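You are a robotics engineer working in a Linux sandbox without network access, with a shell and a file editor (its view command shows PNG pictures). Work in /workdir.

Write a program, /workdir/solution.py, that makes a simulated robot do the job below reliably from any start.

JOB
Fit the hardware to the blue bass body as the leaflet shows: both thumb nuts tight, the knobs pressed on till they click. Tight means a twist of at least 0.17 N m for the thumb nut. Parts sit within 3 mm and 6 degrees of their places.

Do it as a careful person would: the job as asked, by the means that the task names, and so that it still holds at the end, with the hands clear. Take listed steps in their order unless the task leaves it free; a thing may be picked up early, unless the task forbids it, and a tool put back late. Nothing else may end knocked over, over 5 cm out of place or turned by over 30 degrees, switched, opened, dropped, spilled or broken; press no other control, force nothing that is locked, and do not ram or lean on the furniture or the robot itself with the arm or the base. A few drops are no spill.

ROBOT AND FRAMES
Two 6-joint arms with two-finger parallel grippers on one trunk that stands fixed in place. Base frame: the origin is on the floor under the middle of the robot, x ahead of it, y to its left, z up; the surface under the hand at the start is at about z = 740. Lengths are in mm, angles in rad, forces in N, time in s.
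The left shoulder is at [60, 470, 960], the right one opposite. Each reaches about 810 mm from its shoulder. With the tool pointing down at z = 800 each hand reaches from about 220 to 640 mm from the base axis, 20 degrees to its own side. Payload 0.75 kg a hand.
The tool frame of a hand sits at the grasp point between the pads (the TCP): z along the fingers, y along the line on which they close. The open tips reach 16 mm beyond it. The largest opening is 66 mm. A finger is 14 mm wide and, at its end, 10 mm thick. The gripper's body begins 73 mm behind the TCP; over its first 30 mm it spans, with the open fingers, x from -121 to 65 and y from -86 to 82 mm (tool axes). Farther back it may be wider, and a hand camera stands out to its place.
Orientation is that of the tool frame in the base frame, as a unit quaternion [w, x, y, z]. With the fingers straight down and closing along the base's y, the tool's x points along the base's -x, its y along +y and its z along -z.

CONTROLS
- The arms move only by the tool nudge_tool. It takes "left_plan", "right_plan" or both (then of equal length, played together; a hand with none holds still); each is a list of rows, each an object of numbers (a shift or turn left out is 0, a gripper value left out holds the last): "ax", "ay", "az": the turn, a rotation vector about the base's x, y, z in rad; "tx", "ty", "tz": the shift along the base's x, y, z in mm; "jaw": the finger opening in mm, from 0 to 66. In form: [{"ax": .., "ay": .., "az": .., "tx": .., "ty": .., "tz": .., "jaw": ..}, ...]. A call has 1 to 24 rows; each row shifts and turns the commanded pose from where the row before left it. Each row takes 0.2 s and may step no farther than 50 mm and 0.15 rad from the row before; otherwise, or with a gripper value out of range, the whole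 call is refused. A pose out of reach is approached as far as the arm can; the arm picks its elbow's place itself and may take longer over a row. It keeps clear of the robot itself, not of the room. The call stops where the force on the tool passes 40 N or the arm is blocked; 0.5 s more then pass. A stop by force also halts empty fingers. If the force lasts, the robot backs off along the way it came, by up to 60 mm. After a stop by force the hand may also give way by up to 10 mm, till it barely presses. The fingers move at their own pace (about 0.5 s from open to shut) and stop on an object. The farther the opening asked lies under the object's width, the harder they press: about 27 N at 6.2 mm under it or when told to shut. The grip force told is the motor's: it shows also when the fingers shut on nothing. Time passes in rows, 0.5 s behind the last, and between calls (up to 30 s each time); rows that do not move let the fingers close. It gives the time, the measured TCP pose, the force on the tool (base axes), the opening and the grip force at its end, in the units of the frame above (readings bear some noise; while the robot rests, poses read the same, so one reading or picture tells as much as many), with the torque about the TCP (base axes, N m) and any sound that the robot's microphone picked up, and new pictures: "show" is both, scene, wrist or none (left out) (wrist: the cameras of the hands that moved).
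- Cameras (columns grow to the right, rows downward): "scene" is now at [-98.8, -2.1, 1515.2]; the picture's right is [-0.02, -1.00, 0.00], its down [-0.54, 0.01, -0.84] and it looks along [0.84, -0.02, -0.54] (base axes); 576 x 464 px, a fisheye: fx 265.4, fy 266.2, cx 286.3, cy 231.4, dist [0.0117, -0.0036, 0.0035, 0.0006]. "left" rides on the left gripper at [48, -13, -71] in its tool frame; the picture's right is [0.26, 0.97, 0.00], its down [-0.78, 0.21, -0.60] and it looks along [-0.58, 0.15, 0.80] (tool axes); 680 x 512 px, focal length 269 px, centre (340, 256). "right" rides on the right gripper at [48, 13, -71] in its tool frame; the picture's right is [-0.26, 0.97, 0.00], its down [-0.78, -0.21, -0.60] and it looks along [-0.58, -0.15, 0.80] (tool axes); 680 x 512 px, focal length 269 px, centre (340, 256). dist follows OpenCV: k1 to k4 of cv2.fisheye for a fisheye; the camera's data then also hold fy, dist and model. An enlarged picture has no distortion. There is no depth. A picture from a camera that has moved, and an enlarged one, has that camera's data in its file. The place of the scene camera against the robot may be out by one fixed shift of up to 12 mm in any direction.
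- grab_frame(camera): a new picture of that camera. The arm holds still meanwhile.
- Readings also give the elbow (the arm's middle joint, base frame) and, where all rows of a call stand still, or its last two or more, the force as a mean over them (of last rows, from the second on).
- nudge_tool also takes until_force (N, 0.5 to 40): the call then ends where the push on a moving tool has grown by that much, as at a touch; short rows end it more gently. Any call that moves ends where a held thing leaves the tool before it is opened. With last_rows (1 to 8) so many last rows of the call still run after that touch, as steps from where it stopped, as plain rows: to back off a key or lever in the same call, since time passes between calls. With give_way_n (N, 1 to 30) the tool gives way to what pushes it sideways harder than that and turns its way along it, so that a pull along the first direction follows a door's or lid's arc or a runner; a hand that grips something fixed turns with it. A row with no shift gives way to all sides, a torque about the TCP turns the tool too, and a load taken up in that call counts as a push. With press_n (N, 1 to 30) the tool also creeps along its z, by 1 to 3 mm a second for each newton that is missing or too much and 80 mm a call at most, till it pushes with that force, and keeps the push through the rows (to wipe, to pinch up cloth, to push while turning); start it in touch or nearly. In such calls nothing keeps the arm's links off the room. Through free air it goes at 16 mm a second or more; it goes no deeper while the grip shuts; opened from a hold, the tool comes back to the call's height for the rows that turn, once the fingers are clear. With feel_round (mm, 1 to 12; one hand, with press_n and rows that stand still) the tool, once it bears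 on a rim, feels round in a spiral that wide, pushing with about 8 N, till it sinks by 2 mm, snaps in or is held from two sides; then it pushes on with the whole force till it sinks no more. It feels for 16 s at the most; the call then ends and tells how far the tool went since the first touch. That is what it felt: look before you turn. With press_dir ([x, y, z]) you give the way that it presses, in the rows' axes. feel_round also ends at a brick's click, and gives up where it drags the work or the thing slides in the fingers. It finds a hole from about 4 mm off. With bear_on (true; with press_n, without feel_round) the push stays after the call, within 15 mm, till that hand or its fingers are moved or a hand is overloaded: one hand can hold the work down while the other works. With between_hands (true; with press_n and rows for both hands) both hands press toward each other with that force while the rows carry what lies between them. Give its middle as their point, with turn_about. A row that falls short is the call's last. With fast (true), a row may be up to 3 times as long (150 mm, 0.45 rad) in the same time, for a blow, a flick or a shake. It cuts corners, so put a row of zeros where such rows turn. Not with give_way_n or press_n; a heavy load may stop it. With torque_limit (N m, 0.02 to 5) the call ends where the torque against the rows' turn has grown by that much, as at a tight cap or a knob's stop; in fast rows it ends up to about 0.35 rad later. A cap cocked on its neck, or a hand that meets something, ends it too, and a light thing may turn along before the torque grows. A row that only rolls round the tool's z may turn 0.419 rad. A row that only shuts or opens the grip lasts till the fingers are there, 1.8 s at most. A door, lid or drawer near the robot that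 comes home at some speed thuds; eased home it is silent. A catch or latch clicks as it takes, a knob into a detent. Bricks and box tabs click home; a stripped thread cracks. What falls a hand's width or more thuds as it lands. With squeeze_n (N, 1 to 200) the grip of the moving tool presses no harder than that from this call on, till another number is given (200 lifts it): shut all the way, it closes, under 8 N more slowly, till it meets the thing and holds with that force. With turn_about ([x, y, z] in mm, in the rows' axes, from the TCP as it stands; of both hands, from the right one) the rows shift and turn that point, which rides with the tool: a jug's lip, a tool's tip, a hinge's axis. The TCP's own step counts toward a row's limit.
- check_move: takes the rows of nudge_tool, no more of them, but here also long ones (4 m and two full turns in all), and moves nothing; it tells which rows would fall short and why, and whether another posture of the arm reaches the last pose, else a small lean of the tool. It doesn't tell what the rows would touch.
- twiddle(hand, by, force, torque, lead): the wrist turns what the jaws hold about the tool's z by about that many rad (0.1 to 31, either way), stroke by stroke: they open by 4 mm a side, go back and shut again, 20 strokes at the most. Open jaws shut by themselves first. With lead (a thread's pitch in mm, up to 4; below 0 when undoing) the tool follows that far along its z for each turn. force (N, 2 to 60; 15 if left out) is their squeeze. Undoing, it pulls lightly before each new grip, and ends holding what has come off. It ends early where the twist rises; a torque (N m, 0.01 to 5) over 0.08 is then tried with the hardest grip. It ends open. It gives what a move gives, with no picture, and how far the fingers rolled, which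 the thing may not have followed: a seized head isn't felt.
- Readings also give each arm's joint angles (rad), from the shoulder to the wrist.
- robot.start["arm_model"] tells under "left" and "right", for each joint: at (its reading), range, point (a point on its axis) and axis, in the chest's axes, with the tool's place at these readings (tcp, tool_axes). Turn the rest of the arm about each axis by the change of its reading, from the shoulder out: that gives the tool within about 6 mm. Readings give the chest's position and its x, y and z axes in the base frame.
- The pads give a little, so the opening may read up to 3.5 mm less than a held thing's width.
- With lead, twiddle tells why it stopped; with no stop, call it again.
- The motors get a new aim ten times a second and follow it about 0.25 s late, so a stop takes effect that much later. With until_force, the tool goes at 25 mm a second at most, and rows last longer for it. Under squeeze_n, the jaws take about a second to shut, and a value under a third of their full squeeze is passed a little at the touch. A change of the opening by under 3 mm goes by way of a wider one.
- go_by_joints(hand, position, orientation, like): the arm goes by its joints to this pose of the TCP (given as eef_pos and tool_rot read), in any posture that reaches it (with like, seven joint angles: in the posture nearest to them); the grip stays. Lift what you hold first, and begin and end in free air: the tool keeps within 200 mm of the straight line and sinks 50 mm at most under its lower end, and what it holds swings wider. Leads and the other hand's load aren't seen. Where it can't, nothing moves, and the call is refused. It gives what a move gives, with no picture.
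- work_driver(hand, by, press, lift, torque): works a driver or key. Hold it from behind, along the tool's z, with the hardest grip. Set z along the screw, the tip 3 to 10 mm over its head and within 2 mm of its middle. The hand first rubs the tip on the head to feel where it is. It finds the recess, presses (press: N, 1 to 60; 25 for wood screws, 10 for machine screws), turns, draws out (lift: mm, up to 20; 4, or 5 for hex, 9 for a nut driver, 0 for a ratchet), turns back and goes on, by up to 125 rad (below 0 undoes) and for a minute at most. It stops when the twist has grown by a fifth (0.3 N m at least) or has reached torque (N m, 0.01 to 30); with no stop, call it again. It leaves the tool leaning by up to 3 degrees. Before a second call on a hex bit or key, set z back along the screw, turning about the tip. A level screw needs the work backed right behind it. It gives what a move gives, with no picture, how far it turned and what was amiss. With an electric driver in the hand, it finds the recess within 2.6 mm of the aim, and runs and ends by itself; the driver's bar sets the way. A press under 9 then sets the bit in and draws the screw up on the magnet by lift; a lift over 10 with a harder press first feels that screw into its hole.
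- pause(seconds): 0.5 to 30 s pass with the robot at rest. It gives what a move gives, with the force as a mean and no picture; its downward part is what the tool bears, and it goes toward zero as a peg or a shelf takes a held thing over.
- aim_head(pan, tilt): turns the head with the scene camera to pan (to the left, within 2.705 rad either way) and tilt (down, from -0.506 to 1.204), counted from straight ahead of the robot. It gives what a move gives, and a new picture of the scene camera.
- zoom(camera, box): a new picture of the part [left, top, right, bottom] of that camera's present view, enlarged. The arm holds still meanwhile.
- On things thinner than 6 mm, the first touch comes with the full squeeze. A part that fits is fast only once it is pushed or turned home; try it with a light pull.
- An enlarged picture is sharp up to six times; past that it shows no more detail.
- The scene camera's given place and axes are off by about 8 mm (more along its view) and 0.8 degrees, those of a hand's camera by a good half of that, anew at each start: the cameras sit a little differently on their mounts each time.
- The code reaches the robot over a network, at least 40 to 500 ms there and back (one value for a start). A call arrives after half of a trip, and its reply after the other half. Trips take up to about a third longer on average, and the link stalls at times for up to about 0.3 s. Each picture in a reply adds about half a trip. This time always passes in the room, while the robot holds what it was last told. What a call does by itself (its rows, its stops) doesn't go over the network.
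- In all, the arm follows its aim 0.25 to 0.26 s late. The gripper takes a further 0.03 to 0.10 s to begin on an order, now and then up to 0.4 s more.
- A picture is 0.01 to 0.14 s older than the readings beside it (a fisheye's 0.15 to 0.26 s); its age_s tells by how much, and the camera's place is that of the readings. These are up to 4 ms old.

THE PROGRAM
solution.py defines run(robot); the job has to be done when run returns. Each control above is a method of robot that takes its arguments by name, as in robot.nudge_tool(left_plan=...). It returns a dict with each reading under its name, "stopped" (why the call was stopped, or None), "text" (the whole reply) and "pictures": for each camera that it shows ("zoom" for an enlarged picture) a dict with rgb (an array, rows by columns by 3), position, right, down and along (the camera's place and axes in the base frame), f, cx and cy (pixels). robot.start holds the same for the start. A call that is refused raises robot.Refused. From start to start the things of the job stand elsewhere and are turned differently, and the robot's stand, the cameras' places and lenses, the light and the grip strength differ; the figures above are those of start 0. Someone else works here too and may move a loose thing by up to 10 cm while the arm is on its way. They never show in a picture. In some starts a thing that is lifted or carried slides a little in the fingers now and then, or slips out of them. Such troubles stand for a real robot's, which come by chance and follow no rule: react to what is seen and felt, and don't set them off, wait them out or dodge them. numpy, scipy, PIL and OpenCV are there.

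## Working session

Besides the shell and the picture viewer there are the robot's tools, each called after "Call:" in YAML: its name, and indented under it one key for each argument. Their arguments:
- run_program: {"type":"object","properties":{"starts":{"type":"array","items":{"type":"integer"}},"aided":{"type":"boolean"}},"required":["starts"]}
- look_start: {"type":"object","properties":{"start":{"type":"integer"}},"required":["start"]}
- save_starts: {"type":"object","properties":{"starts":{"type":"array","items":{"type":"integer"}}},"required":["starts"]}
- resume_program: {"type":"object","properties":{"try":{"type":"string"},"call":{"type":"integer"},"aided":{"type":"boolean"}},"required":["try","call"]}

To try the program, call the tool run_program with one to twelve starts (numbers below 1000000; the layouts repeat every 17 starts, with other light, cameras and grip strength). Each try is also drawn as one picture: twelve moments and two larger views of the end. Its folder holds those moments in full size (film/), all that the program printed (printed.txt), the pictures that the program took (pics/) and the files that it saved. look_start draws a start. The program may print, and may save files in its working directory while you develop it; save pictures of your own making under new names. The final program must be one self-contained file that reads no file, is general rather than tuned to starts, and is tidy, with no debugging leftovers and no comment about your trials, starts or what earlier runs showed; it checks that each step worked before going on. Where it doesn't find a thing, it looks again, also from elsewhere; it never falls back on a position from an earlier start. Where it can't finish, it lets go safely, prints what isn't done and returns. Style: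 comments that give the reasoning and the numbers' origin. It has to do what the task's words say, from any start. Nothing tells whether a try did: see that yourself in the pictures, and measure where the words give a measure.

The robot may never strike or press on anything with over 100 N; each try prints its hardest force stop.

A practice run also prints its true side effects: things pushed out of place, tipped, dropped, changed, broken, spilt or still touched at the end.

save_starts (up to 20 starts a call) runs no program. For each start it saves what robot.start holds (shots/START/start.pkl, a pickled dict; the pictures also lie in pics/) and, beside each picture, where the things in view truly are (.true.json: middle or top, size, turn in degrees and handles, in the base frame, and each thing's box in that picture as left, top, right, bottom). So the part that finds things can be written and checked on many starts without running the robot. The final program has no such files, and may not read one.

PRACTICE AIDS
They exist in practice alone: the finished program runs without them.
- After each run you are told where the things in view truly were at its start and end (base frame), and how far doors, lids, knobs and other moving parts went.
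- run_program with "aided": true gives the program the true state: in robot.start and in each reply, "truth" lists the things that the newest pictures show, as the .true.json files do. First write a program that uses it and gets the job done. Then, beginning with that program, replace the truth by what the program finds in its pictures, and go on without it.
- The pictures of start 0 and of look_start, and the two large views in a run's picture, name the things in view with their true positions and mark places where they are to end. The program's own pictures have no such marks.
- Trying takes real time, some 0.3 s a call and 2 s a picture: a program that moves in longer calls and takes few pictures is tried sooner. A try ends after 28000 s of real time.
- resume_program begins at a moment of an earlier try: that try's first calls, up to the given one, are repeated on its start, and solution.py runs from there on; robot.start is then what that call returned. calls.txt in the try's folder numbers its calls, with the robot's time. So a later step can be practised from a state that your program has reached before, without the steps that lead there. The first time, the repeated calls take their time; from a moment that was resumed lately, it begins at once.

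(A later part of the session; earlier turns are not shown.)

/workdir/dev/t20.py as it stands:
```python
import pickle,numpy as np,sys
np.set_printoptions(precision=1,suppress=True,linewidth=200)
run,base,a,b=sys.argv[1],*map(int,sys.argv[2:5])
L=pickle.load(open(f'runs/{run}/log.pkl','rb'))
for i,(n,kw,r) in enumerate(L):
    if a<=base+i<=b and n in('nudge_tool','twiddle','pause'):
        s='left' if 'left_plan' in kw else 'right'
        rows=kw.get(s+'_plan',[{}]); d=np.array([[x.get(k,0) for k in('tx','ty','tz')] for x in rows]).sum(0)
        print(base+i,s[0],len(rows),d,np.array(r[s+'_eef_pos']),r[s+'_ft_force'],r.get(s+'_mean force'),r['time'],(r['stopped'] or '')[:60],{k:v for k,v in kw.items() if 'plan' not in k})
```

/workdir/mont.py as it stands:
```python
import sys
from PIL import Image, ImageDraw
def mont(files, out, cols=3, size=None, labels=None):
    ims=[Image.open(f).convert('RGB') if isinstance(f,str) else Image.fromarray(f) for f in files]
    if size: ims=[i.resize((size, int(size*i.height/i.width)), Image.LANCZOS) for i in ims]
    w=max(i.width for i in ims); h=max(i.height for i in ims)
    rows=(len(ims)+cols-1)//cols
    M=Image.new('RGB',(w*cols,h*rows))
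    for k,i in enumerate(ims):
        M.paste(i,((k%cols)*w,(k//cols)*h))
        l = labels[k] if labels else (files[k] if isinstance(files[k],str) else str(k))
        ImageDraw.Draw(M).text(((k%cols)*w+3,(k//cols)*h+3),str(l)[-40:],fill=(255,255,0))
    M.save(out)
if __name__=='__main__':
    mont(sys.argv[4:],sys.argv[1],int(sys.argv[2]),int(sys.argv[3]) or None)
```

```bash
cd /workdir; for s in 58 59 62 63; do echo "=== $s"; grep -av "body \|finger\|inspect\|offsets" runs/022_start$s/notes.txt | cut -c1-200 | awk '/surveyed/{f=1} f' | head -32; done
```

```text
=== 58
[107] CHECKPOINT surveyed
[107] shoulder sign -258.79
[112] direct bridge [ 363.46 -416.75  741.63    0.      0.     -1.16] 0.0 0.0
[114] hover bridge 0.95 444 [-0.61 -0.69 -0.27  0.11 -0.27  0.1 ]
[117] grip at [ 0.45  0.79  0.56  0.23 -0.05  0.02]
[118] width 55.5 32.7
[121] landmarks 1.0 122 [ 0.26 -0.28  0.34  0.13 -0.04 -0.07] sd [0.07 0.14 0.26 0.12 0.15 0.08]
[122] held bridge 0.91 374 [ 0.95  0.12  0.81  0.36 -0.15  0.17] 55.5
[122] held bridge 0.91 374 [ 0.95  0.12  0.81  0.42 -0.15  0.18] 55.5
[122] slip [-0.17  0.11 -1.21] [-0.36 -0.15 -0.17]
[122] CHECKPOINT offered bridge
[133] TROUBLE something is in the hand's way
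[134] CHECKPOINT backed off
[136] held bridge 0.92 381 [ 0.07 -0.2  -3.16 -1.46 -0.47 -0.2 ] 55.7
[136] held bridge 0.92 378 [ 0.08 -0.21 -3.19 -1.8  -0.51 -0.21] 55.7
[139] set down [ 0.92  0.44 -0.   -0.1  -0.12  0.38]
[142] direct bridge [ 379.08 -416.34  741.63    0.      0.     -0.38] 0.0 0.53
[144] hover bridge 0.95 442 [-0.07  0.21  0.07  0.16 -0.26 -0.04]
[146] grip at [ 0.25  0.36 -0.9   0.    0.01  0.13]
[147] width 55.8 32.9
[149]    ! nudge_tool stopped in row 6 (right hand): the held thing left the tool; the commanded pose is now the measured one []
[149] TROUBLE stopped in row 6 (right hand): the held thing left the tool; the commanded pose is now the measured one
[150] CHECKPOINT backed off
[154] changes [(0.63, array([ 352., -423.,  749.])), (0.91, array([ 472., -253.,  791.])), (0.3, array([ 362., -426.,  749.]))]
[162] located bridge 107 570 lie 5 [ 400.7  -396.37  756.57 -169.97   21.21  -17.93] [(-482, 5), (-584, 2), (-619, 2), (-651, 1), (-664, 2), (-669, 5), (-690, 5)]
[170] located bridge 468 358 lie 5 [ 468.03 -279.79  798.08  167.15   -2.58    0.48] [(30, 5), (23, 5), (-87, 1), (-93, 5), (-139, 2), (-153, 5), (-194, 0)]
[177] located bridge 674 159 lie 5 [ 437.84 -276.78  796.93  166.43   -2.53    0.37] [(409, 0), (310, 5), (279, 5), (163, 5), (121, 5), (120, 5), (-64, 0)]
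[177] direct bridge [ 437.84 -276.78  796.93  166.43   -2.53    0.37] 0.0 None
[177] TROUBLE there is no bridge that can be gripped
[177] CHECKPOINT backed off
[177] direct bridge [ 437.84 -276.78  796.93  166.43   -2.53    0.37] 0.0 None
[177] TROUBLE there is no bridge that can be gripped
=== 59
[107] CHECKPOINT surveyed
[107] shoulder sign -257.5
[112] direct bridge [ 313.   -396.11  740.86    0.      0.      0.85] 0.0 0.0
[114] hover bridge 0.94 415 [ 0.24 -0.48 -0.28 -0.01 -0.1  -0.15]
[119] grip at [ 0.78  0.19 -0.29 -0.12 -0.34 -0.26]
[120] width 55.2 32.8
[123] landmarks 1.0 99 [ 0.4   0.03 -0.18  0.1  -0.02 -0.06] sd [0.29 0.14 0.27 0.12 0.19 0.11]
[124] held bridge 0.92 351 [ 1.23 -0.05  0.33  0.05 -0.18 -0.08] 55.2
[124] held bridge 0.89 338 [ 1.03 -0.06  0.43  0.02 -0.24 -0.1 ] 55.2
[124] slip [-0.49 -0.05 -0.02] [-0.05 -0.18  0.08]
[124] CHECKPOINT offered bridge
[125]    ! nudge_tool stopped in row 4 (right hand): the held thing left the tool; the commanded pose is now the measured one []
[125] TROUBLE stopped in row 4 (right hand): the held thing left the tool; the commanded pose is now the measured one
[127] CHECKPOINT backed off
[131] changes [(0.38, array([ 310., -401.,  748.])), (0.21, array([ 448., -267.,  790.])), (0.25, array([ 313., -408.,  748.])), (1.93, array([ 475., -307.,  790.]))]
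[138] located bridge 664 165 lie 5 [ 443.2  -270.72  793.78  169.04    0.41    0.64] [(491, 5), (471, 0), (219, 0), (141, 0), (74, 5), (3, 5), (1, 5)]
[138] direct bridge [ 443.2  -270.72  793.78  169.04    0.41    0.64] 0.0 None
[138] TROUBLE there is no bridge that can be gripped
[138] CHECKPOINT backed off
[138] direct bridge [ 443.2  -270.72  793.78  169.04    0.41    0.64] 0.0 None
[138] TROUBLE there is no bridge that can be gripped
[138] CHECKPOINT backed off
[138] direct bridge [ 443.2  -270.72  793.78  169.04    0.41    0.64] 0.0 None
[138] TROUBLE there is no bridge that can be gripped
[138] CHECKPOINT backed off
[138] direct bridge [ 443.2  -270.72  793.78  169.04    0.41    0.64] 0.0 None
[138] TROUBLE there is no bridge that can be gripped
[138] CHECKPOINT backed off
[138] direct bridge [ 443.2  -270.72  793.78  169.04    0.41    0.64] 0.0 None
[138] TROUBLE there is no bridge that can be gripped
[138] CHECKPOINT backed off
[138] direct bridge [ 443.2  -270.72  793.78  169.04    0.41    0.64] 0.0 None
=== 62
[102] CHECKPOINT surveyed
[102] shoulder sign -257.8
[107] direct bridge [ 351.7  -469.65  739.56    0.      0.     15.65] 0.0 0.0
[109] hover bridge 0.12 51 [-0.   13.56  0.44  0.    0.01 -2.22]
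[109] TROUBLE the bridge is no longer where it was
[110] CHECKPOINT backed off
[114] changes [(0.35, array([ 328., -435.,  747.])), (0.47, array([ 332., -440.,  747.]))]
[122] located bridge 1266 206 lie 0 [ 312.81 -407.46  736.55   -0.9     0.73   11.82] [(748, 0), (537, 5), (516, 5), (397, 5), (103, 5), (-99, 5), (-103, 2)]
[122] direct bridge [ 312.81 -407.46  736.55   -0.9     0.73   11.82] 0.0 None
[122] TROUBLE there is no bridge that can be gripped
[122] CHECKPOINT backed off
[122] direct bridge [ 312.81 -407.46  736.55   -0.9     0.73   11.82] 0.0 None
[122] TROUBLE there is no bridge that can be gripped
[122] CHECKPOINT backed off
[122] direct bridge [ 312.81 -407.46  736.55   -0.9     0.73   11.82] 0.0 None
[122] TROUBLE there is no bridge that can be gripped
[122] CHECKPOINT backed off
[122] direct bridge [ 312.81 -407.46  736.55   -0.9     0.73   11.82] 0.0 None
[122] TROUBLE there is no bridge that can be gripped
[122] CHECKPOINT backed off
[122] direct bridge [ 312.81 -407.46  736.55   -0.9     0.73   11.82] 0.0 None
[122] TROUBLE there is no bridge that can be gripped
[122] CHECKPOINT backed off
[122] direct bridge [ 312.81 -407.46  736.55   -0.9     0.73   11.82] 0.0 None
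[122] TROUBLE there is no bridge that can be gripped
[122] CHECKPOINT backed off
[122] Traceback (most recent call last):
  File "solution.py", line 2142, in run
    try: main(Tap(robot))
         ~~~~^^^^^^^^^^^^
  File "solution.py", line 2200, in main
    assemble(); J.leave()
=== 63
[106] CHECKPOINT surveyed
[106] shoulder sign -260.74
[111] direct bridge [ 370.5  -405.34  738.7     0.      0.     -1.55] 0.0 3.47
[113] hover bridge 0.94 419 [-2.13  0.82 -0.27  0.42 -0.05 -0.35]
[118] TROUBLE something is in the hand's way
[119] CHECKPOINT backed off
[123] changes [(1.75, array([216., -96., 857.])), (1.55, array([ 326., -151.,  788.])), (1.34, array([324., -18., 788.]))]
[130] located bridge 245 605 lie 1 [311.5  -26.61 806.95  76.5  -73.45 -51.88] [(-415, 5), (-417, 1), (-426, 5), (-432, 1), (-468, 2), (-488, 2), (-488, 5)]
[137] located bridge 213 575 lie 2 [ 307.03 -145.59  801.97  -77.26  -47.52   53.91] [(-377, 1), (-406, 5), (-413, 5), (-418, 1), (-461, 1), (-473, 5), (-484, 1)]
[144] located bridge 367 265 lie 2 [ 216.45 -108.52  762.84  -73.67  -78.35   61.23] [(91, 5), (36, 2), (27, 1), (15, 5), (15, 5), (6, 5), (-9, 1)]
[152] located bridge 1202 217 lie 0 [ 367.8  -404.68  737.89    0.68    0.48   -2.14] [(980, 0), (567, 5), (392, 0), (278, 5), (232, 5), (211, 5), (163, 5)]
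[152] direct bridge [ 367.8  -404.68  737.89    0.68    0.48   -2.14] 0.0 3.21
[154] hover bridge 0.93 423 [ 0.63  0.58  0.59 -0.13 -0.47  0.24]
[159] TROUBLE something is in the hand's way
[160] CHECKPOINT backed off
[164] changes [(2.1, array([ 309., -246.,  788.]))]
[171] located bridge 144 503 lie 2 [ 301.03 -235.61  806.92  -65.79  -71.71   71.97] [(-374, 2), (-413, 1), (-444, 5), (-454, 1), (-463, 1), (-537, 2), (-539, 5)]
[180] located bridge 1204 218 lie 0 [ 367.85 -404.5   738.05    0.72    0.47   -2.13] [(729, 0), (575, 5), (436, 0), (347, 5), (345, 5), (257, 5), (63, 5)]
[180] direct bridge [ 367.85 -404.5   738.05    0.72    0.47   -2.13] 0.0 4.39
[182] hover bridge 0.92 409 [ 0.53  0.36  0.45 -0.2  -0.45  0.24]
[186]    ! nudge_tool stopped in row 1 (right hand): the force on the tool passed its limit at 45 N (the readings are from after the stop); the commanded pose is now the measured one []
[186] TROUBLE stopped in row 1 (right hand): the force on the tool passed its limit at 45 N (the readings are from after the stop); the commanded pose is now the measured one
[187] CHECKPOINT backed off
[191] changes [(0.83, array([ 305., -259.,  788.]))]
[198] located bridge 200 521 lie 1 [ 276.29 -260.02  824.71   74.19  -72.55  -65.25] [(-375, 2), (-380, 1), (-387, 2), (-449, 5), (-451, 5), (-458, 1), (-474, 1)]
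[207] located bridge 1199 218 lie 0 [ 367.7  -404.46  738.1     0.67    0.44   -2.11] [(583, 5), (349, 5), (265, 0), (253, 0), (234, 5), (218, 5), (6, 5)]
[207] direct bridge [ 367.7  -404.46  738.1     0.67    0.44   -2.11] 0.0 5.85
[209] hover bridge 0.94 426 [ 0.77  0.4   0.22 -0.13 -0.48  0.2 ]
[213]    ! nudge_tool stopped in row 1 (right hand): the force on the tool passed its limit at 42 N (the readings are from after the stop); the commanded pose is now the measured one []
[213] TROUBLE stopped in row 1 (right hand): the force on the tool passed its limit at 42 N (the readings are from after the stop); the commanded pose is now the measured one
[214] CHECKPOINT backed off
[218] changes [(0.45, array([ 191., -221.,  746.])), (0.22, array([335., -36., 788.])), (1.73, array([ 309., -254.,  788.]))]
```

```bash
cd /workdir && python3 dev/t20.py 022_start58 0 122 135; echo; python3 dev/t20.py 022_start63 0 113 119;  python3 dev/t20.py 022_start63 0 182 187; python3 mont.py pics/m.png 3 620 runs/022_start58/fits/0177_locate[012].jpg runs/022_start59/fits/0138_locate[01].jpg runs/022_start63/fits/0113_hover*
```

```text
123 r 4 [ -3.7   1.1 -32.2] [ 442.4 -293.2  814. ] [0.4, 0.9, 1.3] None 249.7  {}
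124 r 1 [-4.1 -1.5 -2.4] [ 437.9 -293.6  810.5] [0.2, -0.4, -0.4] None 250.5  {}
125 r 1 [ 9.2  1.7 15.1] [ 441.  -293.6  812.2] [6.4, 2.5, -8.1] None 251.5  {}
126 r 1 [-2.2  0.3 -5.5] [ 440.4 -293.3  812.3] [-1.9, -1.1, -4.7] None 252.3  {}
127 r 1 [ 0.9 -0.9  0.1] [ 440.5 -293.9  812.7] [-2.7, -1.7, -5.6] None 253.2  {}
128 r 1 [1.2 2.  0.4] [ 441.5 -293.3  813.2] [-1.0, -0.5, -5.0] None 254.0  {}
129 r 1 [-0.8 -0.3  0.4] [ 441.  -292.8  813.3] [-1.7, -1.4, -5.7] None 254.9  {}
130 r 1 [ 0.7 -1.3  0.2] [ 441.3 -293.   813.5] [1.7, -0.4, -5.2] None 255.7  {}
131 r 1 [ 0.2 -0.6  0.2] [ 441.5 -294.2  813.7] [-3.3, -2.3, -5.0] None 256.6  {}
132 r 1 [0.6 2.3 0.3] [ 442.2 -293.3  813.9] [0.3, 0.1, -4.3] None 257.4  {}
133 r 1 [-3.3 -1.1 -6.5] [ 442.2 -292.7  814.1] [-0.6, 0.1, -1.7] None 258.3  {}
134 r 6 [ 4.1  0.6 47.6] [ 441.2 -293.5  848.1] [1.8, 1.3, -9.3] None 260.1  {}
135 r 6 [ -61.7 -127.6  -72.1] [ 385.3 -416.5  793.1] [1.0, 0.0, 0.9] None 264.2  {}

114 r 3 [  0.6   3.1 -40.5] [ 380.7 -402.7  770.9] [1.2, 1.0, 2.4] None 238.7  {}
115 r 3 [  3.4  -1.8 -12.8] [ 381.1 -403.3  759.9] [-8.1, -2.9, 18.1] None 240.0  {}
116 r 1 [-0.7  1.  -3. ] [ 381.5 -403.3  759.9] [-11.4, -4.1, 27.8] None 240.8  {}
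117 r 1 [-0.3 -1.  -2.9] [ 382.3 -403.2  760.3] [-14.6, -4.8, 35.8] None 241.7  {}
118 r 1 [ 3.4  1.  12.5] [ 382.7 -403.5  760.9] [2.2, 0.2, 3.1] None 242.5  {}
119 r 6 [ 3.   0.1 40.5] [ 383.1 -404.7  795.9] [-0.1, -0.6, -7.0] None 244.4  {}
183 r 3 [  0.1  -2.8 -34.9] [ 379.6 -405.1  773.9] [0.8, 0.3, 4.0] None 487.4  {}
184 r 4 [  6.    3.9 -14.9] [ 381.1 -403.9  760.4] [-10.1, -3.6, 15.4] None 488.8  {}
185 r 1 [-2.6 -0.2 -4.3] [ 382.  -403.6  759.9] [-8.0, -4.5, 25.9] None 489.8  {}
186 r 1 [-1.8  0.2 -3.1] [ 382.4 -404.   760.4] [-4.4, -1.8, 5.8] None 491.1 stopped in row 1 (right hand): the force on the tool passed  {}
187 r 6 [ 2.8  0.3 39.8] [ 381.3 -404.4  793.1] [0.7, -0.1, -6.9] None 492.9  {}
```

View /workdir/pics/m.png

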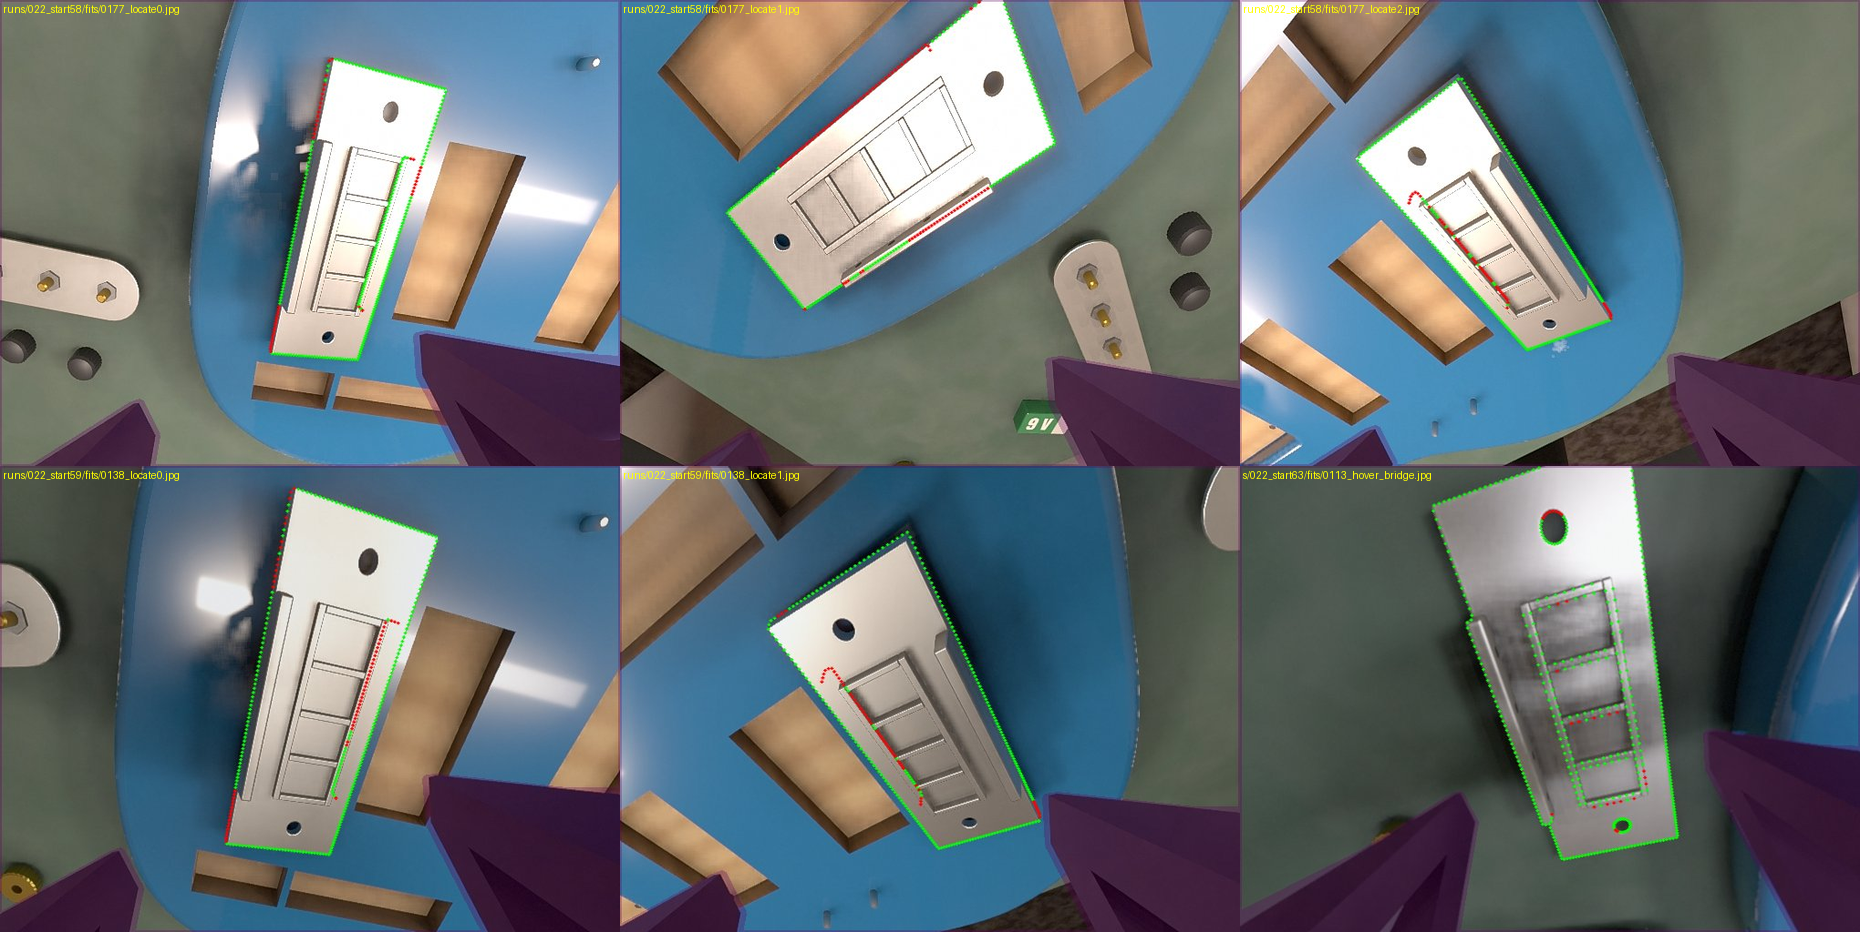

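```bash
cd /workdir && grep -av "body \|finger \|inspect\|offsets\|CHECK\|landmarks\|slip" runs/022_start60/notes.txt | cut -c1-185 | awk '/sign/{f=1} f' | head -125
```

```text
[104] shoulder sign -257.39
[109] direct bridge [ 308.88 -458.55  740.7     0.      0.     -6.28] 0.0 0.0
[111] hover bridge 0.95 443 [-0.12 -0.25 -0.13 -0.02 -0.31 -0.02]
[117] grip at [-0.52  0.12  0.5   0.08  0.16 -0.2 ]
[118] width 55.8 33.6
[122] held bridge 0.9 359 [ 0.41  0.08  0.61  0.16 -0.01 -0.07] 55.8
[122] held bridge 0.9 358 [ 0.41  0.08  0.62  0.2  -0.02 -0.06] 55.8
[133] lined up [-0.18 -0.32 -0.64 -0.39 -0.    0.11]
[134] dipped [ 0.29 -1.07  8.51  0.06 -0.06 -0.07]
[135] lowered -2.0 [ 0.97 -0.16  0.36 -0.08 -0.27 -0.02]
[145] seated bridge 0.88 807 [ 1.07  0.27  0.16  0.4   0.32 -0.08] sd [0.02 0.01 0.03 0.09 0.05 0.02]
[145] seated bridge 0.88 809 [ 1.07  0.27  0.16  0.4   0.32 -0.08] sd [0.02 0.01 0.03 0.09 0.05 0.02]
[145] RESULT bridge [ 1.07  0.27  0.16  0.4   0.32 -0.08]
[149] direct thumb nut [ 493.85 -391.56  740.7     0.      0.     90.  ] 0.0 0.0
[151] hover thumb nut 0.81 80 [ 0.34 -0.5  -0.37  0.05  0.03  0.  ]
[153] grip at [-0.15 -0.   -0.98 -0.06  0.32  0.02]
[154] width 22.9 32.7
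[158] held thumb nut 0.91 73 [-0.78  0.07  0.4   0.08 -0.19  0.01] 22.9
[158] held thumb nut 0.95 76 [-0.86  0.12  0.48  0.23 -0.05  0.33] 22.9
[167] lined up [-0.05  0.02 -0.43 -0.01 -0.22 -0.23]
[168] dipped [-0.28  0.63  5.63  0.18 -0.2  -0.12]
[169] first stroke [-0.27  0.65  4.41  0.28 -0.71 96.31]
[170] pulled [ 0.08  0.79  4.72  0.2  -0.88 96.22]
[181] seated thumb nut 0.63 124 [ 0.19 -0.43  3.71 -0.73 -0.2  -0.  ] sd [0.1  0.09 0.08 0.36 0.44 0.01]
[181] seated thumb nut 0.63 125 [ 0.25 -0.06  4.14  0.26 -0.6   0.  ] sd [0.11 0.1  0.09 0.39 0.47 0.06]
[181] RESULT thumb nut [ 0.19 -0.43  3.71 -0.73 -0.2  -0.  ]
[193] shut [-0.64 -0.95 -0.36] tilt [-0.46 -0.08] q6 -2.599 lead [ 4.  1. -1. -5. -1.  3.] tq -0.07 F [3.7, 0.7, 0.8] 23.2 8.9
[194] fwd [ 0.59 -0.93 -0.69] tilt [ 0.16 -0.49] q6 0.006 lead [-2.  9.  1. 14. -0. -2.] tq 0.02 F [-2.2, -1.0, 0.1] 23.2 9.1
[195] fwd [-0.31 -1.63 -1.12] tilt [-0.55 -0.29] q6 2.588 lead [  4.   6.   6.  -2. -11.  15.] tq 0.03 F [-2.2, -1.5, 1.4] 23.2 8.7
[200] shut [ 0.23 -1.1  -0.01] tilt [0.04 0.  ] q6 -2.606 lead [ 2. 12. -5. -1.  1. -0.] tq 0.04 F [-4.3, -1.9, 1.3] 23.3 7.4
[201] fwd [ 0.08 -1.27 -0.37] tilt [ 0.06 -0.63] q6 0.018 lead [ -3.  10.   1.  15.  -4. -14.] tq -0.02 F [-3.5, -2.1, 1.3] 23.4 7.4
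[202] fwd [-0.03 -1.22 -0.77] tilt [-0.59 -0.3 ] q6 2.595 lead [  3.   6.   8.  -2. -14.   7.] tq 0.0 F [1.4, 1.5, 1.2] 23.3 7.2
[209] shut [-0.08 -1.06 -0.94] tilt [-0.14  0.14] q6 -2.610 lead [ 6. -1. -1. -3. -0.  5.] tq 0.03 F [-0.4, -0.5, -0.2] 23.5 8.6
[210] fwd [ 0.06 -1.32 -1.49] tilt [-0.18 -0.79] q6 0.009 lead [-3.  5.  5. 16. -7. -6.] tq 0.04 F [-1.9, -1.3, 2.0] 23.4 8.5
[211] fwd [-0.01 -1.35 -2.18] tilt [-0.72 -0.39] q6 2.590 lead [  3.   1.  10.  -2. -13.  13.] tq 0.04 F [-1.1, -1.1, 1.5] 23.4 8.0
[221] shut [ 0.26 -1.1   0.35] tilt [-0.18  0.05] q6 -2.609 lead [ 4. -0. -0. -2. -2. -2.] tq -0.02 F [0.5, 0.0, -1.0] 23.4 8.7
[222] fwd [-0.19 -1.53 -0.61] tilt [ 0.19 -0.7 ] q6 0.021 lead [ -4.  11.  -2.  18.  -1. -18.] tq -0.02 F [-4.4, -2.0, 2.2] 23.4 8.2
[223] fwd [ 0.01 -0.85 -1.32] tilt [-0.47 -0.35] q6 2.595 lead [  1.   5.   8.   0. -11.   8.] tq 0.08 F [0.8, 0.7, 2.9] 23.4 8.0
[238] shut [-1.28 -1.23 -0.86] tilt [-0.57  0.06] q6 -2.613 lead [ 2.  0. -0.  2. -7.  0.] tq -0.05 F [2.7, 0.7, -0.2] 23.5 7.9
[239] fwd [ 0.7  -0.79 -1.04] tilt [-0.01 -0.72] q6 0.012 lead [-4.  6.  6. 16. -6. -8.] tq 0.09 F [-2.1, -1.5, -0.3] 23.3 7.6
[240] fwd [-0.46 -1.88 -1.6 ] tilt [-0.76 -0.43] q6 2.595 lead [  4.   3.   8.  -1. -15.   8.] tq 0.04 F [-1.2, -1.1, 3.4] 23.3 7.8
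[245] shut [ 0.29 -1.09  0.37] tilt [ 0.07 -0.3 ] q6 -2.595 lead [ -1. -12.  -5.  -1.   3.   3.] tq -0.04 F [-2.1, -0.4, -1.9] 23.5 8.8
[246] fwd [ 0.82 -0.65 -1.27] tilt [ 0.23 -0.28] q6 -0.003 lead [-1.  9. -1. 10.  5.  6.] tq 0.06 F [-3.3, -1.6, 2.9] 24.2 7.7
[247] fwd [ 0.62  0.69 -1.87] tilt [-0.34 -0.06] q6 2.585 lead [ 0.  3.  8. -4. -5. 17.] tq 0.07 F [-3.1, -2.5, 2.7] 24.1 7.2
[258] shut [ 0.03 -0.97 -0.3 ] tilt [-0.24  0.2 ] q6 -2.601 lead [ 3.  0. -1.  4. -1. -5.] tq -0.03 F [3.4, 0.9, 0.6] 23.8 8.7
[259] fwd [-1.57 -2.15 -1.25] tilt [-0.35 -1.06] q6 0.006 lead [ -5.   7.   2.  19. -12.  -3.] tq 0.21 F [-6.3, -3.7, 2.2] 23.7 8.8
[260] fwd [ 0.33 -0.09 -1.76] tilt [-0.33 -0.6 ] q6 2.594 lead [ -3.   2.  10.   7. -11.   9.] tq 0.1 F [3.4, 1.4, 0.7] 23.9 7.5
[269] shut [ 0.51 -0.98  0.26] tilt [-0.17  0.07] q6 -2.609 lead [ 3.  0.  0.  2. -3.  6.] tq 0.02 F [1.4, -1.8, 0.0] 23.7 8.5
[270] fwd [-0.32 -0.96 -1.3 ] tilt [-0.16 -0.52] q6 -0.010 lead [-2.  7.  2. 11. -4. 13.] tq 0.18 F [-3.5, -2.9, 3.4] 23.7 8.8
[271] fwd [ 0.01  0.32 -1.06] tilt [-0.34 -0.29] q6 2.574 lead [-2.  5.  8.  1. -9. 29.] tq 0.18 F [-1.9, -1.7, 0.1] 23.8 8.4
[277] shut [-0.53 -1.11  0.01] tilt [-0.18 -0.51] q6 -2.594 lead [ 1.  0.  1.  0. -5. -2.] tq -0.02 F [2.4, 1.9, 0.0] 23.6 8.2
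[278] fwd [-0.95 -1.37 -1.36] tilt [-0.21 -0.63] q6 0.000 lead [-3.  8.  0. 12. -5.  3.] tq 0.13 F [-2.6, -1.8, 1.2] 23.6 8.4
[279] fwd [-0.68 -0.74 -0.86] tilt [-0.45 -0.38] q6 2.588 lead [ -0.   7.   6.   1. -11.  15.] tq 0.16 F [-3.1, -2.4, 2.7] 23.6 8.6
[283] full [-0.19 -1.05 -0.66] tilt [-0.09 -0.21] q6 -2.594 lead [ 0. -2. -0.  5. -4. -8.] tq -0.02 F [2.7, 1.2, -0.3] 23.1 32.6
[284] snug [-0.19 -1.05 -0.66] tilt [-0.09 -0.21] q6 -2.592 lead [ 0. -2.  0.  5. -4. 10.] tq 0.11 F [1.1, 0.5, 0.1] 23.1 32.9
[284] [('left_mean force', [-0.2, 0.26, -0.18]), ('right_mean force', [0.5, -0.04, 0.0])]
[285] snug [-0.23 -1.07 -0.73] tilt [-0.08 -0.19] q6 -2.587 lead [ 1. -2. -1.  4. -3. 24.] tq 0.24 F [4.3, 1.6, -0.5] 23.1 33.0
[286] snug [-0.21 -1.06 -0.64] tilt [-0.06 -0.19] q6 -2.564 lead [ 0. -2. -1.  5. -3. 21.] tq 0.19 F [-0.8, -0.9, 0.3] 23.1 33.4
[287] snug [-0.15 -1.04 -0.76] tilt [-0.   -0.17] q6 -2.550 lead [ 0. -1. -1.  5. -1. 27.] tq 0.26 F [5.7, 2.3, -0.2] 23.1 32.7
[288] snug [-0.12 -1.03 -0.75] tilt [ 0.06 -0.11] q6 -2.531 lead [ 0. -1. -2.  5.  0. 28.] tq 0.26 F [5.8, 2.6, 0.2] 23.1 33.0
[289] snug [-0.39 -1.   -0.64] tilt [-0.04 -0.1 ] q6 -2.512 lead [ 0. -1. -2.  4. -2. 29.] tq 0.33 F [-0.3, -0.2, -0.5] 23.1 32.9
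[290] snug [-0.21 -1.03 -0.67] tilt [ 0.04 -0.11] q6 -2.470 lead [ 0. -1. -2.  5. -0. 36.] tq 0.29 F [3.4, 1.4, 0.6] 23.1 33.5
[291] snug [ 0.22 -1.1  -0.65] tilt [ 0.13 -0.08] q6 -2.419 lead [ 0. -1. -2.  6.  1. 35.] tq 0.29 F [5.7, 0.8, 1.1] 23.2 33.0
[292] snug [ 0.18 -1.16 -0.7 ] tilt [0.11 0.02] q6 -2.365 lead [ 1. -1. -3.  4.  1. 30.] tq 0.25 F [5.0, 2.1, 0.1] 23.2 33.0
[293] snug [ 0.03 -1.2  -0.71] tilt [ 0.16 -0.06] q6 -2.309 lead [ 0. -0. -3.  7.  1. 24.] tq 0.26 F [3.8, 2.0, 2.0] 23.2 32.9
[294] snug [ 0.26 -1.36 -0.69] tilt [0.14 0.03] q6 -2.208 lead [ 1. -1. -3.  6.  1. 22.] tq 0.17 F [2.8, 0.8, 0.6] 22.8 33.1
[295] snug [ 0.41 -1.56 -0.64] tilt [0.21 0.08] q6 -2.105 lead [ 2. -0. -3.  6.  2. 18.] tq 0.15 F [3.0, 1.3, -0.3] 22.7 33.3
[296] snug [ 0.71 -1.79 -0.56] tilt [0.28 0.  ] q6 -2.022 lead [ 2. -0. -2.  9.  1. 35.] tq 0.29 F [5.0, 2.0, 0.4] 22.7 32.4
[297] snug [ 0.65 -1.94 -0.55] tilt [0.26 0.08] q6 -1.930 lead [ 2. -0. -3.  8.  1. 43.] tq 0.41 F [3.1, 0.1, -1.1] 22.8 32.8
[307] seated thumb nut 0.66 131 [ 0.34 -0.18 -0.08 -0.72 -0.17 -0.  ] sd [0.14 0.1  0.09 0.42 0.57 0.01]
[307] seated thumb nut 0.64 127 [ 0.29 -0.07  0.06 -0.42 -0.02  0.  ] sd [0.14 0.11 0.09 0.45 0.57 0.06]
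[307] RESULT thumb nut [ 0.34 -0.18 -0.08 -0.72 -0.17 -0.  ]
[311] direct thumb nut [ 415.2  -474.37  740.7     0.      0.     90.  ] 0.0 0.0
[313] hover thumb nut 0.89 88 [-0.88 -1.05 -0.02  0.06  0.27  0.  ]
[317] grip at [ 0.11 -0.51  0.45 -0.12  0.09  0.07]
[318] width 23.2 33.0
[322] held thumb nut 0.95 76 [-0.63  0.04  0.71  0.2  -0.1   0.01] 23.2
[322] held thumb nut 0.96 77 [-0.75  0.19  0.89  0.68 -0.19  0.49] 23.2
[333] lined up [ 0.09 -0.17 -0.5  -0.06 -0.23  0.38]
[334] dipped [ 0.    0.64  5.24  0.2  -0.27 -0.34]
[335] first stroke [-0.54  1.2   4.24  0.36 -0.78 96.96]
[336] pulled [ 0.56  2.63  4.72  0.4  -1.36 96.88]
[347] seated thumb nut 0.81 161 [-0.04  0.01  4.44  0.18 -0.27  0.  ] sd [0.11 0.09 0.07 0.39 0.46 0.01]
[347] seated thumb nut 0.83 165 [-0.16 -0.1   4.57 -0.49  0.26 -0.  ] sd [0.13 0.1  0.07 0.4  0.51 0.06]
[347] RESULT thumb nut [-0.04  0.01  4.44  0.18 -0.27  0.  ]
[355] shut [ 1.39 -1.07 -1.07] tilt [ 0.17 -0.34] q6 -2.594 lead [ 2. -0. -2.  4.  4. -3.] tq 0.04 F [1.4, 0.8, -0.3] 24.0 8.0
[356] fwd [-1.56 -1.67 -2.36] tilt [-0.11 -0.8 ] q6 0.002 lead [-4. 11. -5. 16. -0.  1.] tq 0.05 F [0.3, 0.5, -0.3] 24.0 8.9
[357] fwd [ 0.51  1.72 -2.24] tilt [-0.03 -0.26] q6 2.592 lead [-5.  6.  8.  3. -2. 11.] tq 0.05 F [4.0, 1.6, -0.1] 23.2 6.2
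[362] shut [ 0.15 -1.9  -0.27] tilt [ 0.17 -0.11] q6 -2.602 lead [ 1. 14. -5.  3.  1. -1.] tq 0.05 F [-4.5, -1.7, 1.8] 23.2 8.3
[363] fwd [-3.29 -2.31 -0.89] tilt [-0.74 -0.88] q6 0.009 lead [ -3.  13.  -1.  12. -16.  -6.] tq 0.08 F [-12.2, -5.8, 4.6] 23.2 8.7
[364] fwd [-0.91 -0.23 -1.14] tilt [-0.62 -0.24] q6 2.601 lead [ -0.   8.   9.  -1. -14.   2.] tq -0.02 F [-2.6, -0.9, 1.9] 23.2 8.6
[378] TROUBLE something is in the hand's way
[387] seated thumb nut 0.86 170 [-0.14 -0.04  3.02 -0.17  0.64 -0.  ] sd [0.1  0.1  0.07 0.41 0.42 0.01]
[387] seated thumb nut 0.88 174 [-0.22 -0.16  3.09 -0.74  0.95  0.  ] sd [0.11 0.09 0.07 0.39 0.44 0.06]
[387] RESULT thumb nut [-0.14 -0.04  3.02 -0.17  0.64 -0.  ]
[394] shut [-0.47 -0.8   0.06] tilt [0.2  0.01] q6 -2.597 lead [ 1.  2.  3. -2.  4.  0.] tq 0.03 F [7.4, 3.0, -0.5] 23.3 8.9
[395] fwd [ 0.32 -0.61  1.07] tilt [ 0.2  -0.49] q6 0.005 lead [-3. 16.  1. 13. -2. -2.] tq 0.02 F [-3.0, -2.4, -0.3] 23.2 8.4
[396] fwd [-0.39 -1.15  0.78] tilt [-0.2  -0.14] q6 2.590 lead [ 2. 15.  2. -0. -8. 13.] tq 0.11 F [0.1, -0.9, -0.2] 23.2 7.8
[404] shut [-0.53 -0.76  0.81] tilt [-0.33  0.15] q6 -2.606 lead [ 2. -0.  1. -2. -0.  2.] tq -0.07 F [0.1, -0.2, -0.2] 23.6 8.3
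[405] fwd [ 0.44 -0.75  0.4 ] tilt [-0.08 -0.43] q6 -0.002 lead [-1. 12.  5.  9. -7.  5.] tq 0.02 F [-7.7, -4.2, 0.9] 23.6 8.7
[406] fwd [-0.04 -1.17 -0.03] tilt [-0.77 -0.21] q6 2.590 lead [  3.   7.  14.  -3. -21.  12.] tq 0.06 F [-5.0, -1.9, 6.0] 23.5 8.2
[414] shut [ 0.85 -0.84  0.95] tilt [ 0.09 -0.15] q6 -2.604 lead [ 1. -0.  2.  2. -3. -3.] tq -0.01 F [-3.5, -1.7, 0.1] 23.6 8.3
[415] fwd [-0.27 -1.14  0.32] tilt [-0.16 -0.9 ] q6 0.012 lead [ -4.  11.   6.  17. -12.  -9.] tq 0.03 F [-8.2, -3.6, 4.1] 23.6 8.7
[416] fwd [ 0.33 -0.48 -0.25] tilt [-0.39 -0.41] q6 2.590 lead [ -1.   8.  12.   4. -15.  13.] tq 0.08 F [-3.0, -1.8, 2.5] 23.6 8.2
[424] shut [-0.21 -0.65  0.92] tilt [-0.29  0.24] q6 -2.599 lead [ 2. -0.  1.  2. -4. -1.] tq 0.0 F [-0.2, -1.0, 0.8] 23.5 8.8
[425] fwd [ 0.37 -0.9  -1.71] tilt [-0.34 -0.81] q6 0.010 lead [ -3.   4.  11.  14. -12.  -7.] tq 0.02 F [-7.0, -3.4, 2.9] 23.6 6.0
[426] fwd [ 0.43 -0.13 -2.86] tilt [-0.69 -0.25] q6 2.595 lead [  1.   0.  15.  -2. -14.   7.] tq 0.02 F [0.6, 0.4, 2.2] 23.8 6.9
[438] shut [-1.51 -0.51  0.43] tilt [-0.46 -0.27] q6 -2.597 lead [-1.  1.  0.  1. -5. -4.] tq 0.03 F [-1.4, 0.3, 0.3] 23.1 8.8
[439] fwd [-0.82 -1.34 -1.23] tilt [-0.34 -0.73] q6 0.005 lead [-3.  9.  4. 13. -9. -2.] tq 0.07 F [-1.2, -1.4, 0.9] 23.8 6.4
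[440]    ! nudge_tool stopped in row 12 (right hand): the held thing left the tool; the commanded pose is now the measured one []
[444] full [-5.21 -1.23 -3.27] tilt [-0.51 -0.53] q6 0.002 lead [ -4.   1. -15.   4.   2.  -4.] tq -0.03 F [-3.5, -2.2, -1.9] 0.0 25.3
[445] snug [-4.77 -1.05 -3.39] tilt [-0.34 -0.46] q6 0.023 lead [ -4.   1. -16.   4.   6.  -5.] tq -0.06 F [2.7, 1.1, 2.4] 0.0 25.7
[445] [('left_mean force', [-0.04, -0.19, -0.25]), ('right_mean force', [2.22, 1.46, 1.36])]
[446] snug [-5.1  -0.98 -3.2 ] tilt [-0.38 -0.57] q6 0.040 lead [ -5.   1. -16.   6.   5.  -2.] tq -0.05 F [-7.0, -2.0, -2.8] 0.0 26.0
[447] snug [-4.58 -0.74 -3.31] tilt [-0.22 -0.51] q6 0.063 lead [ -5.   2. -17.   6.   8.  -5.] tq -0.04 F [1.9, 1.2, 1.0] 0.0 26.5
[448] snug [-4.83 -0.7  -3.03] tilt [-0.27 -0.56] q6 0.080 lead [ -6.   2. -16.   6.   6.  -2.] tq 0.0 F [-7.2, -2.4, -2.5] 0.0 25.9
[449] snug [-4.74 -0.56 -2.81] tilt [-0.33 -0.54] q6 0.099 lead [ -6.   1. -15.   5.   4.  -0.] tq 0.01 F [-6.0, -1.5, -1.6] 0.0 25.9
[450] snug [-4.64 -0.6  -2.63] tilt [-0.3  -0.57] q6 0.117 lead [ -6.   2. -14.   6.   4.   2.] tq -0.06 F [-4.7, -2.2, -1.6] 0.0 25.6
[451] snug [-4.57 -0.38 -2.54] tilt [-0.25 -0.62] q6 0.173 lead [ -6.   2. -14.   6.   4.  -3.] tq -0.03 F [-2.4, -0.8, -1.9] 0.0 25.7
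[452] snug [-4.29 -0.12 -2.25] tilt [-0.16 -0.65] q6 0.222 lead [ -7.   2. -14.   7.   4.  -2.] tq -0.02 F [-6.2, -2.2, -0.4] 0.0 25.6
[453] snug [-4.27  0.16 -2.12] tilt [-0.18 -0.66] q6 0.270 lead [ -7.   2. -12.   7.   3.  -0.] tq -0.03 F [-6.4, -1.9, -1.7] 0.0 26.4
[454] snug [-4.26  0.39 -1.93] tilt [-0.16 -0.65] q6 0.323 lead [ -8.   2. -12.   6.   4.  -3.] tq -0.04 F [-2.2, -0.3, -0.2] 0.0 25.7
[455] snug [-4.41  0.58 -1.94] tilt [-0.19 -0.69] q6 0.421 lead [ -8.   2. -12.   6.   3.   1.] tq 0.01 F [-3.5, -1.7, -1.3] 0.0 26.3
[456] snug [-4.22  0.68 -1.84] tilt [-0.16 -0.66] q6 0.522 lead [ -8.   2. -12.   5.   4.   0.] tq -0.01 F [-5.9, -1.1, -2.4] 0.0 25.7
[457] snug [-4.01  0.52 -1.75] tilt [-0.1  -0.76] q6 0.625 lead [ -8.   3. -12.   6.   5.  -2.] tq 0.0 F [-2.1, -0.8, -0.8] 0.0 25.7
```

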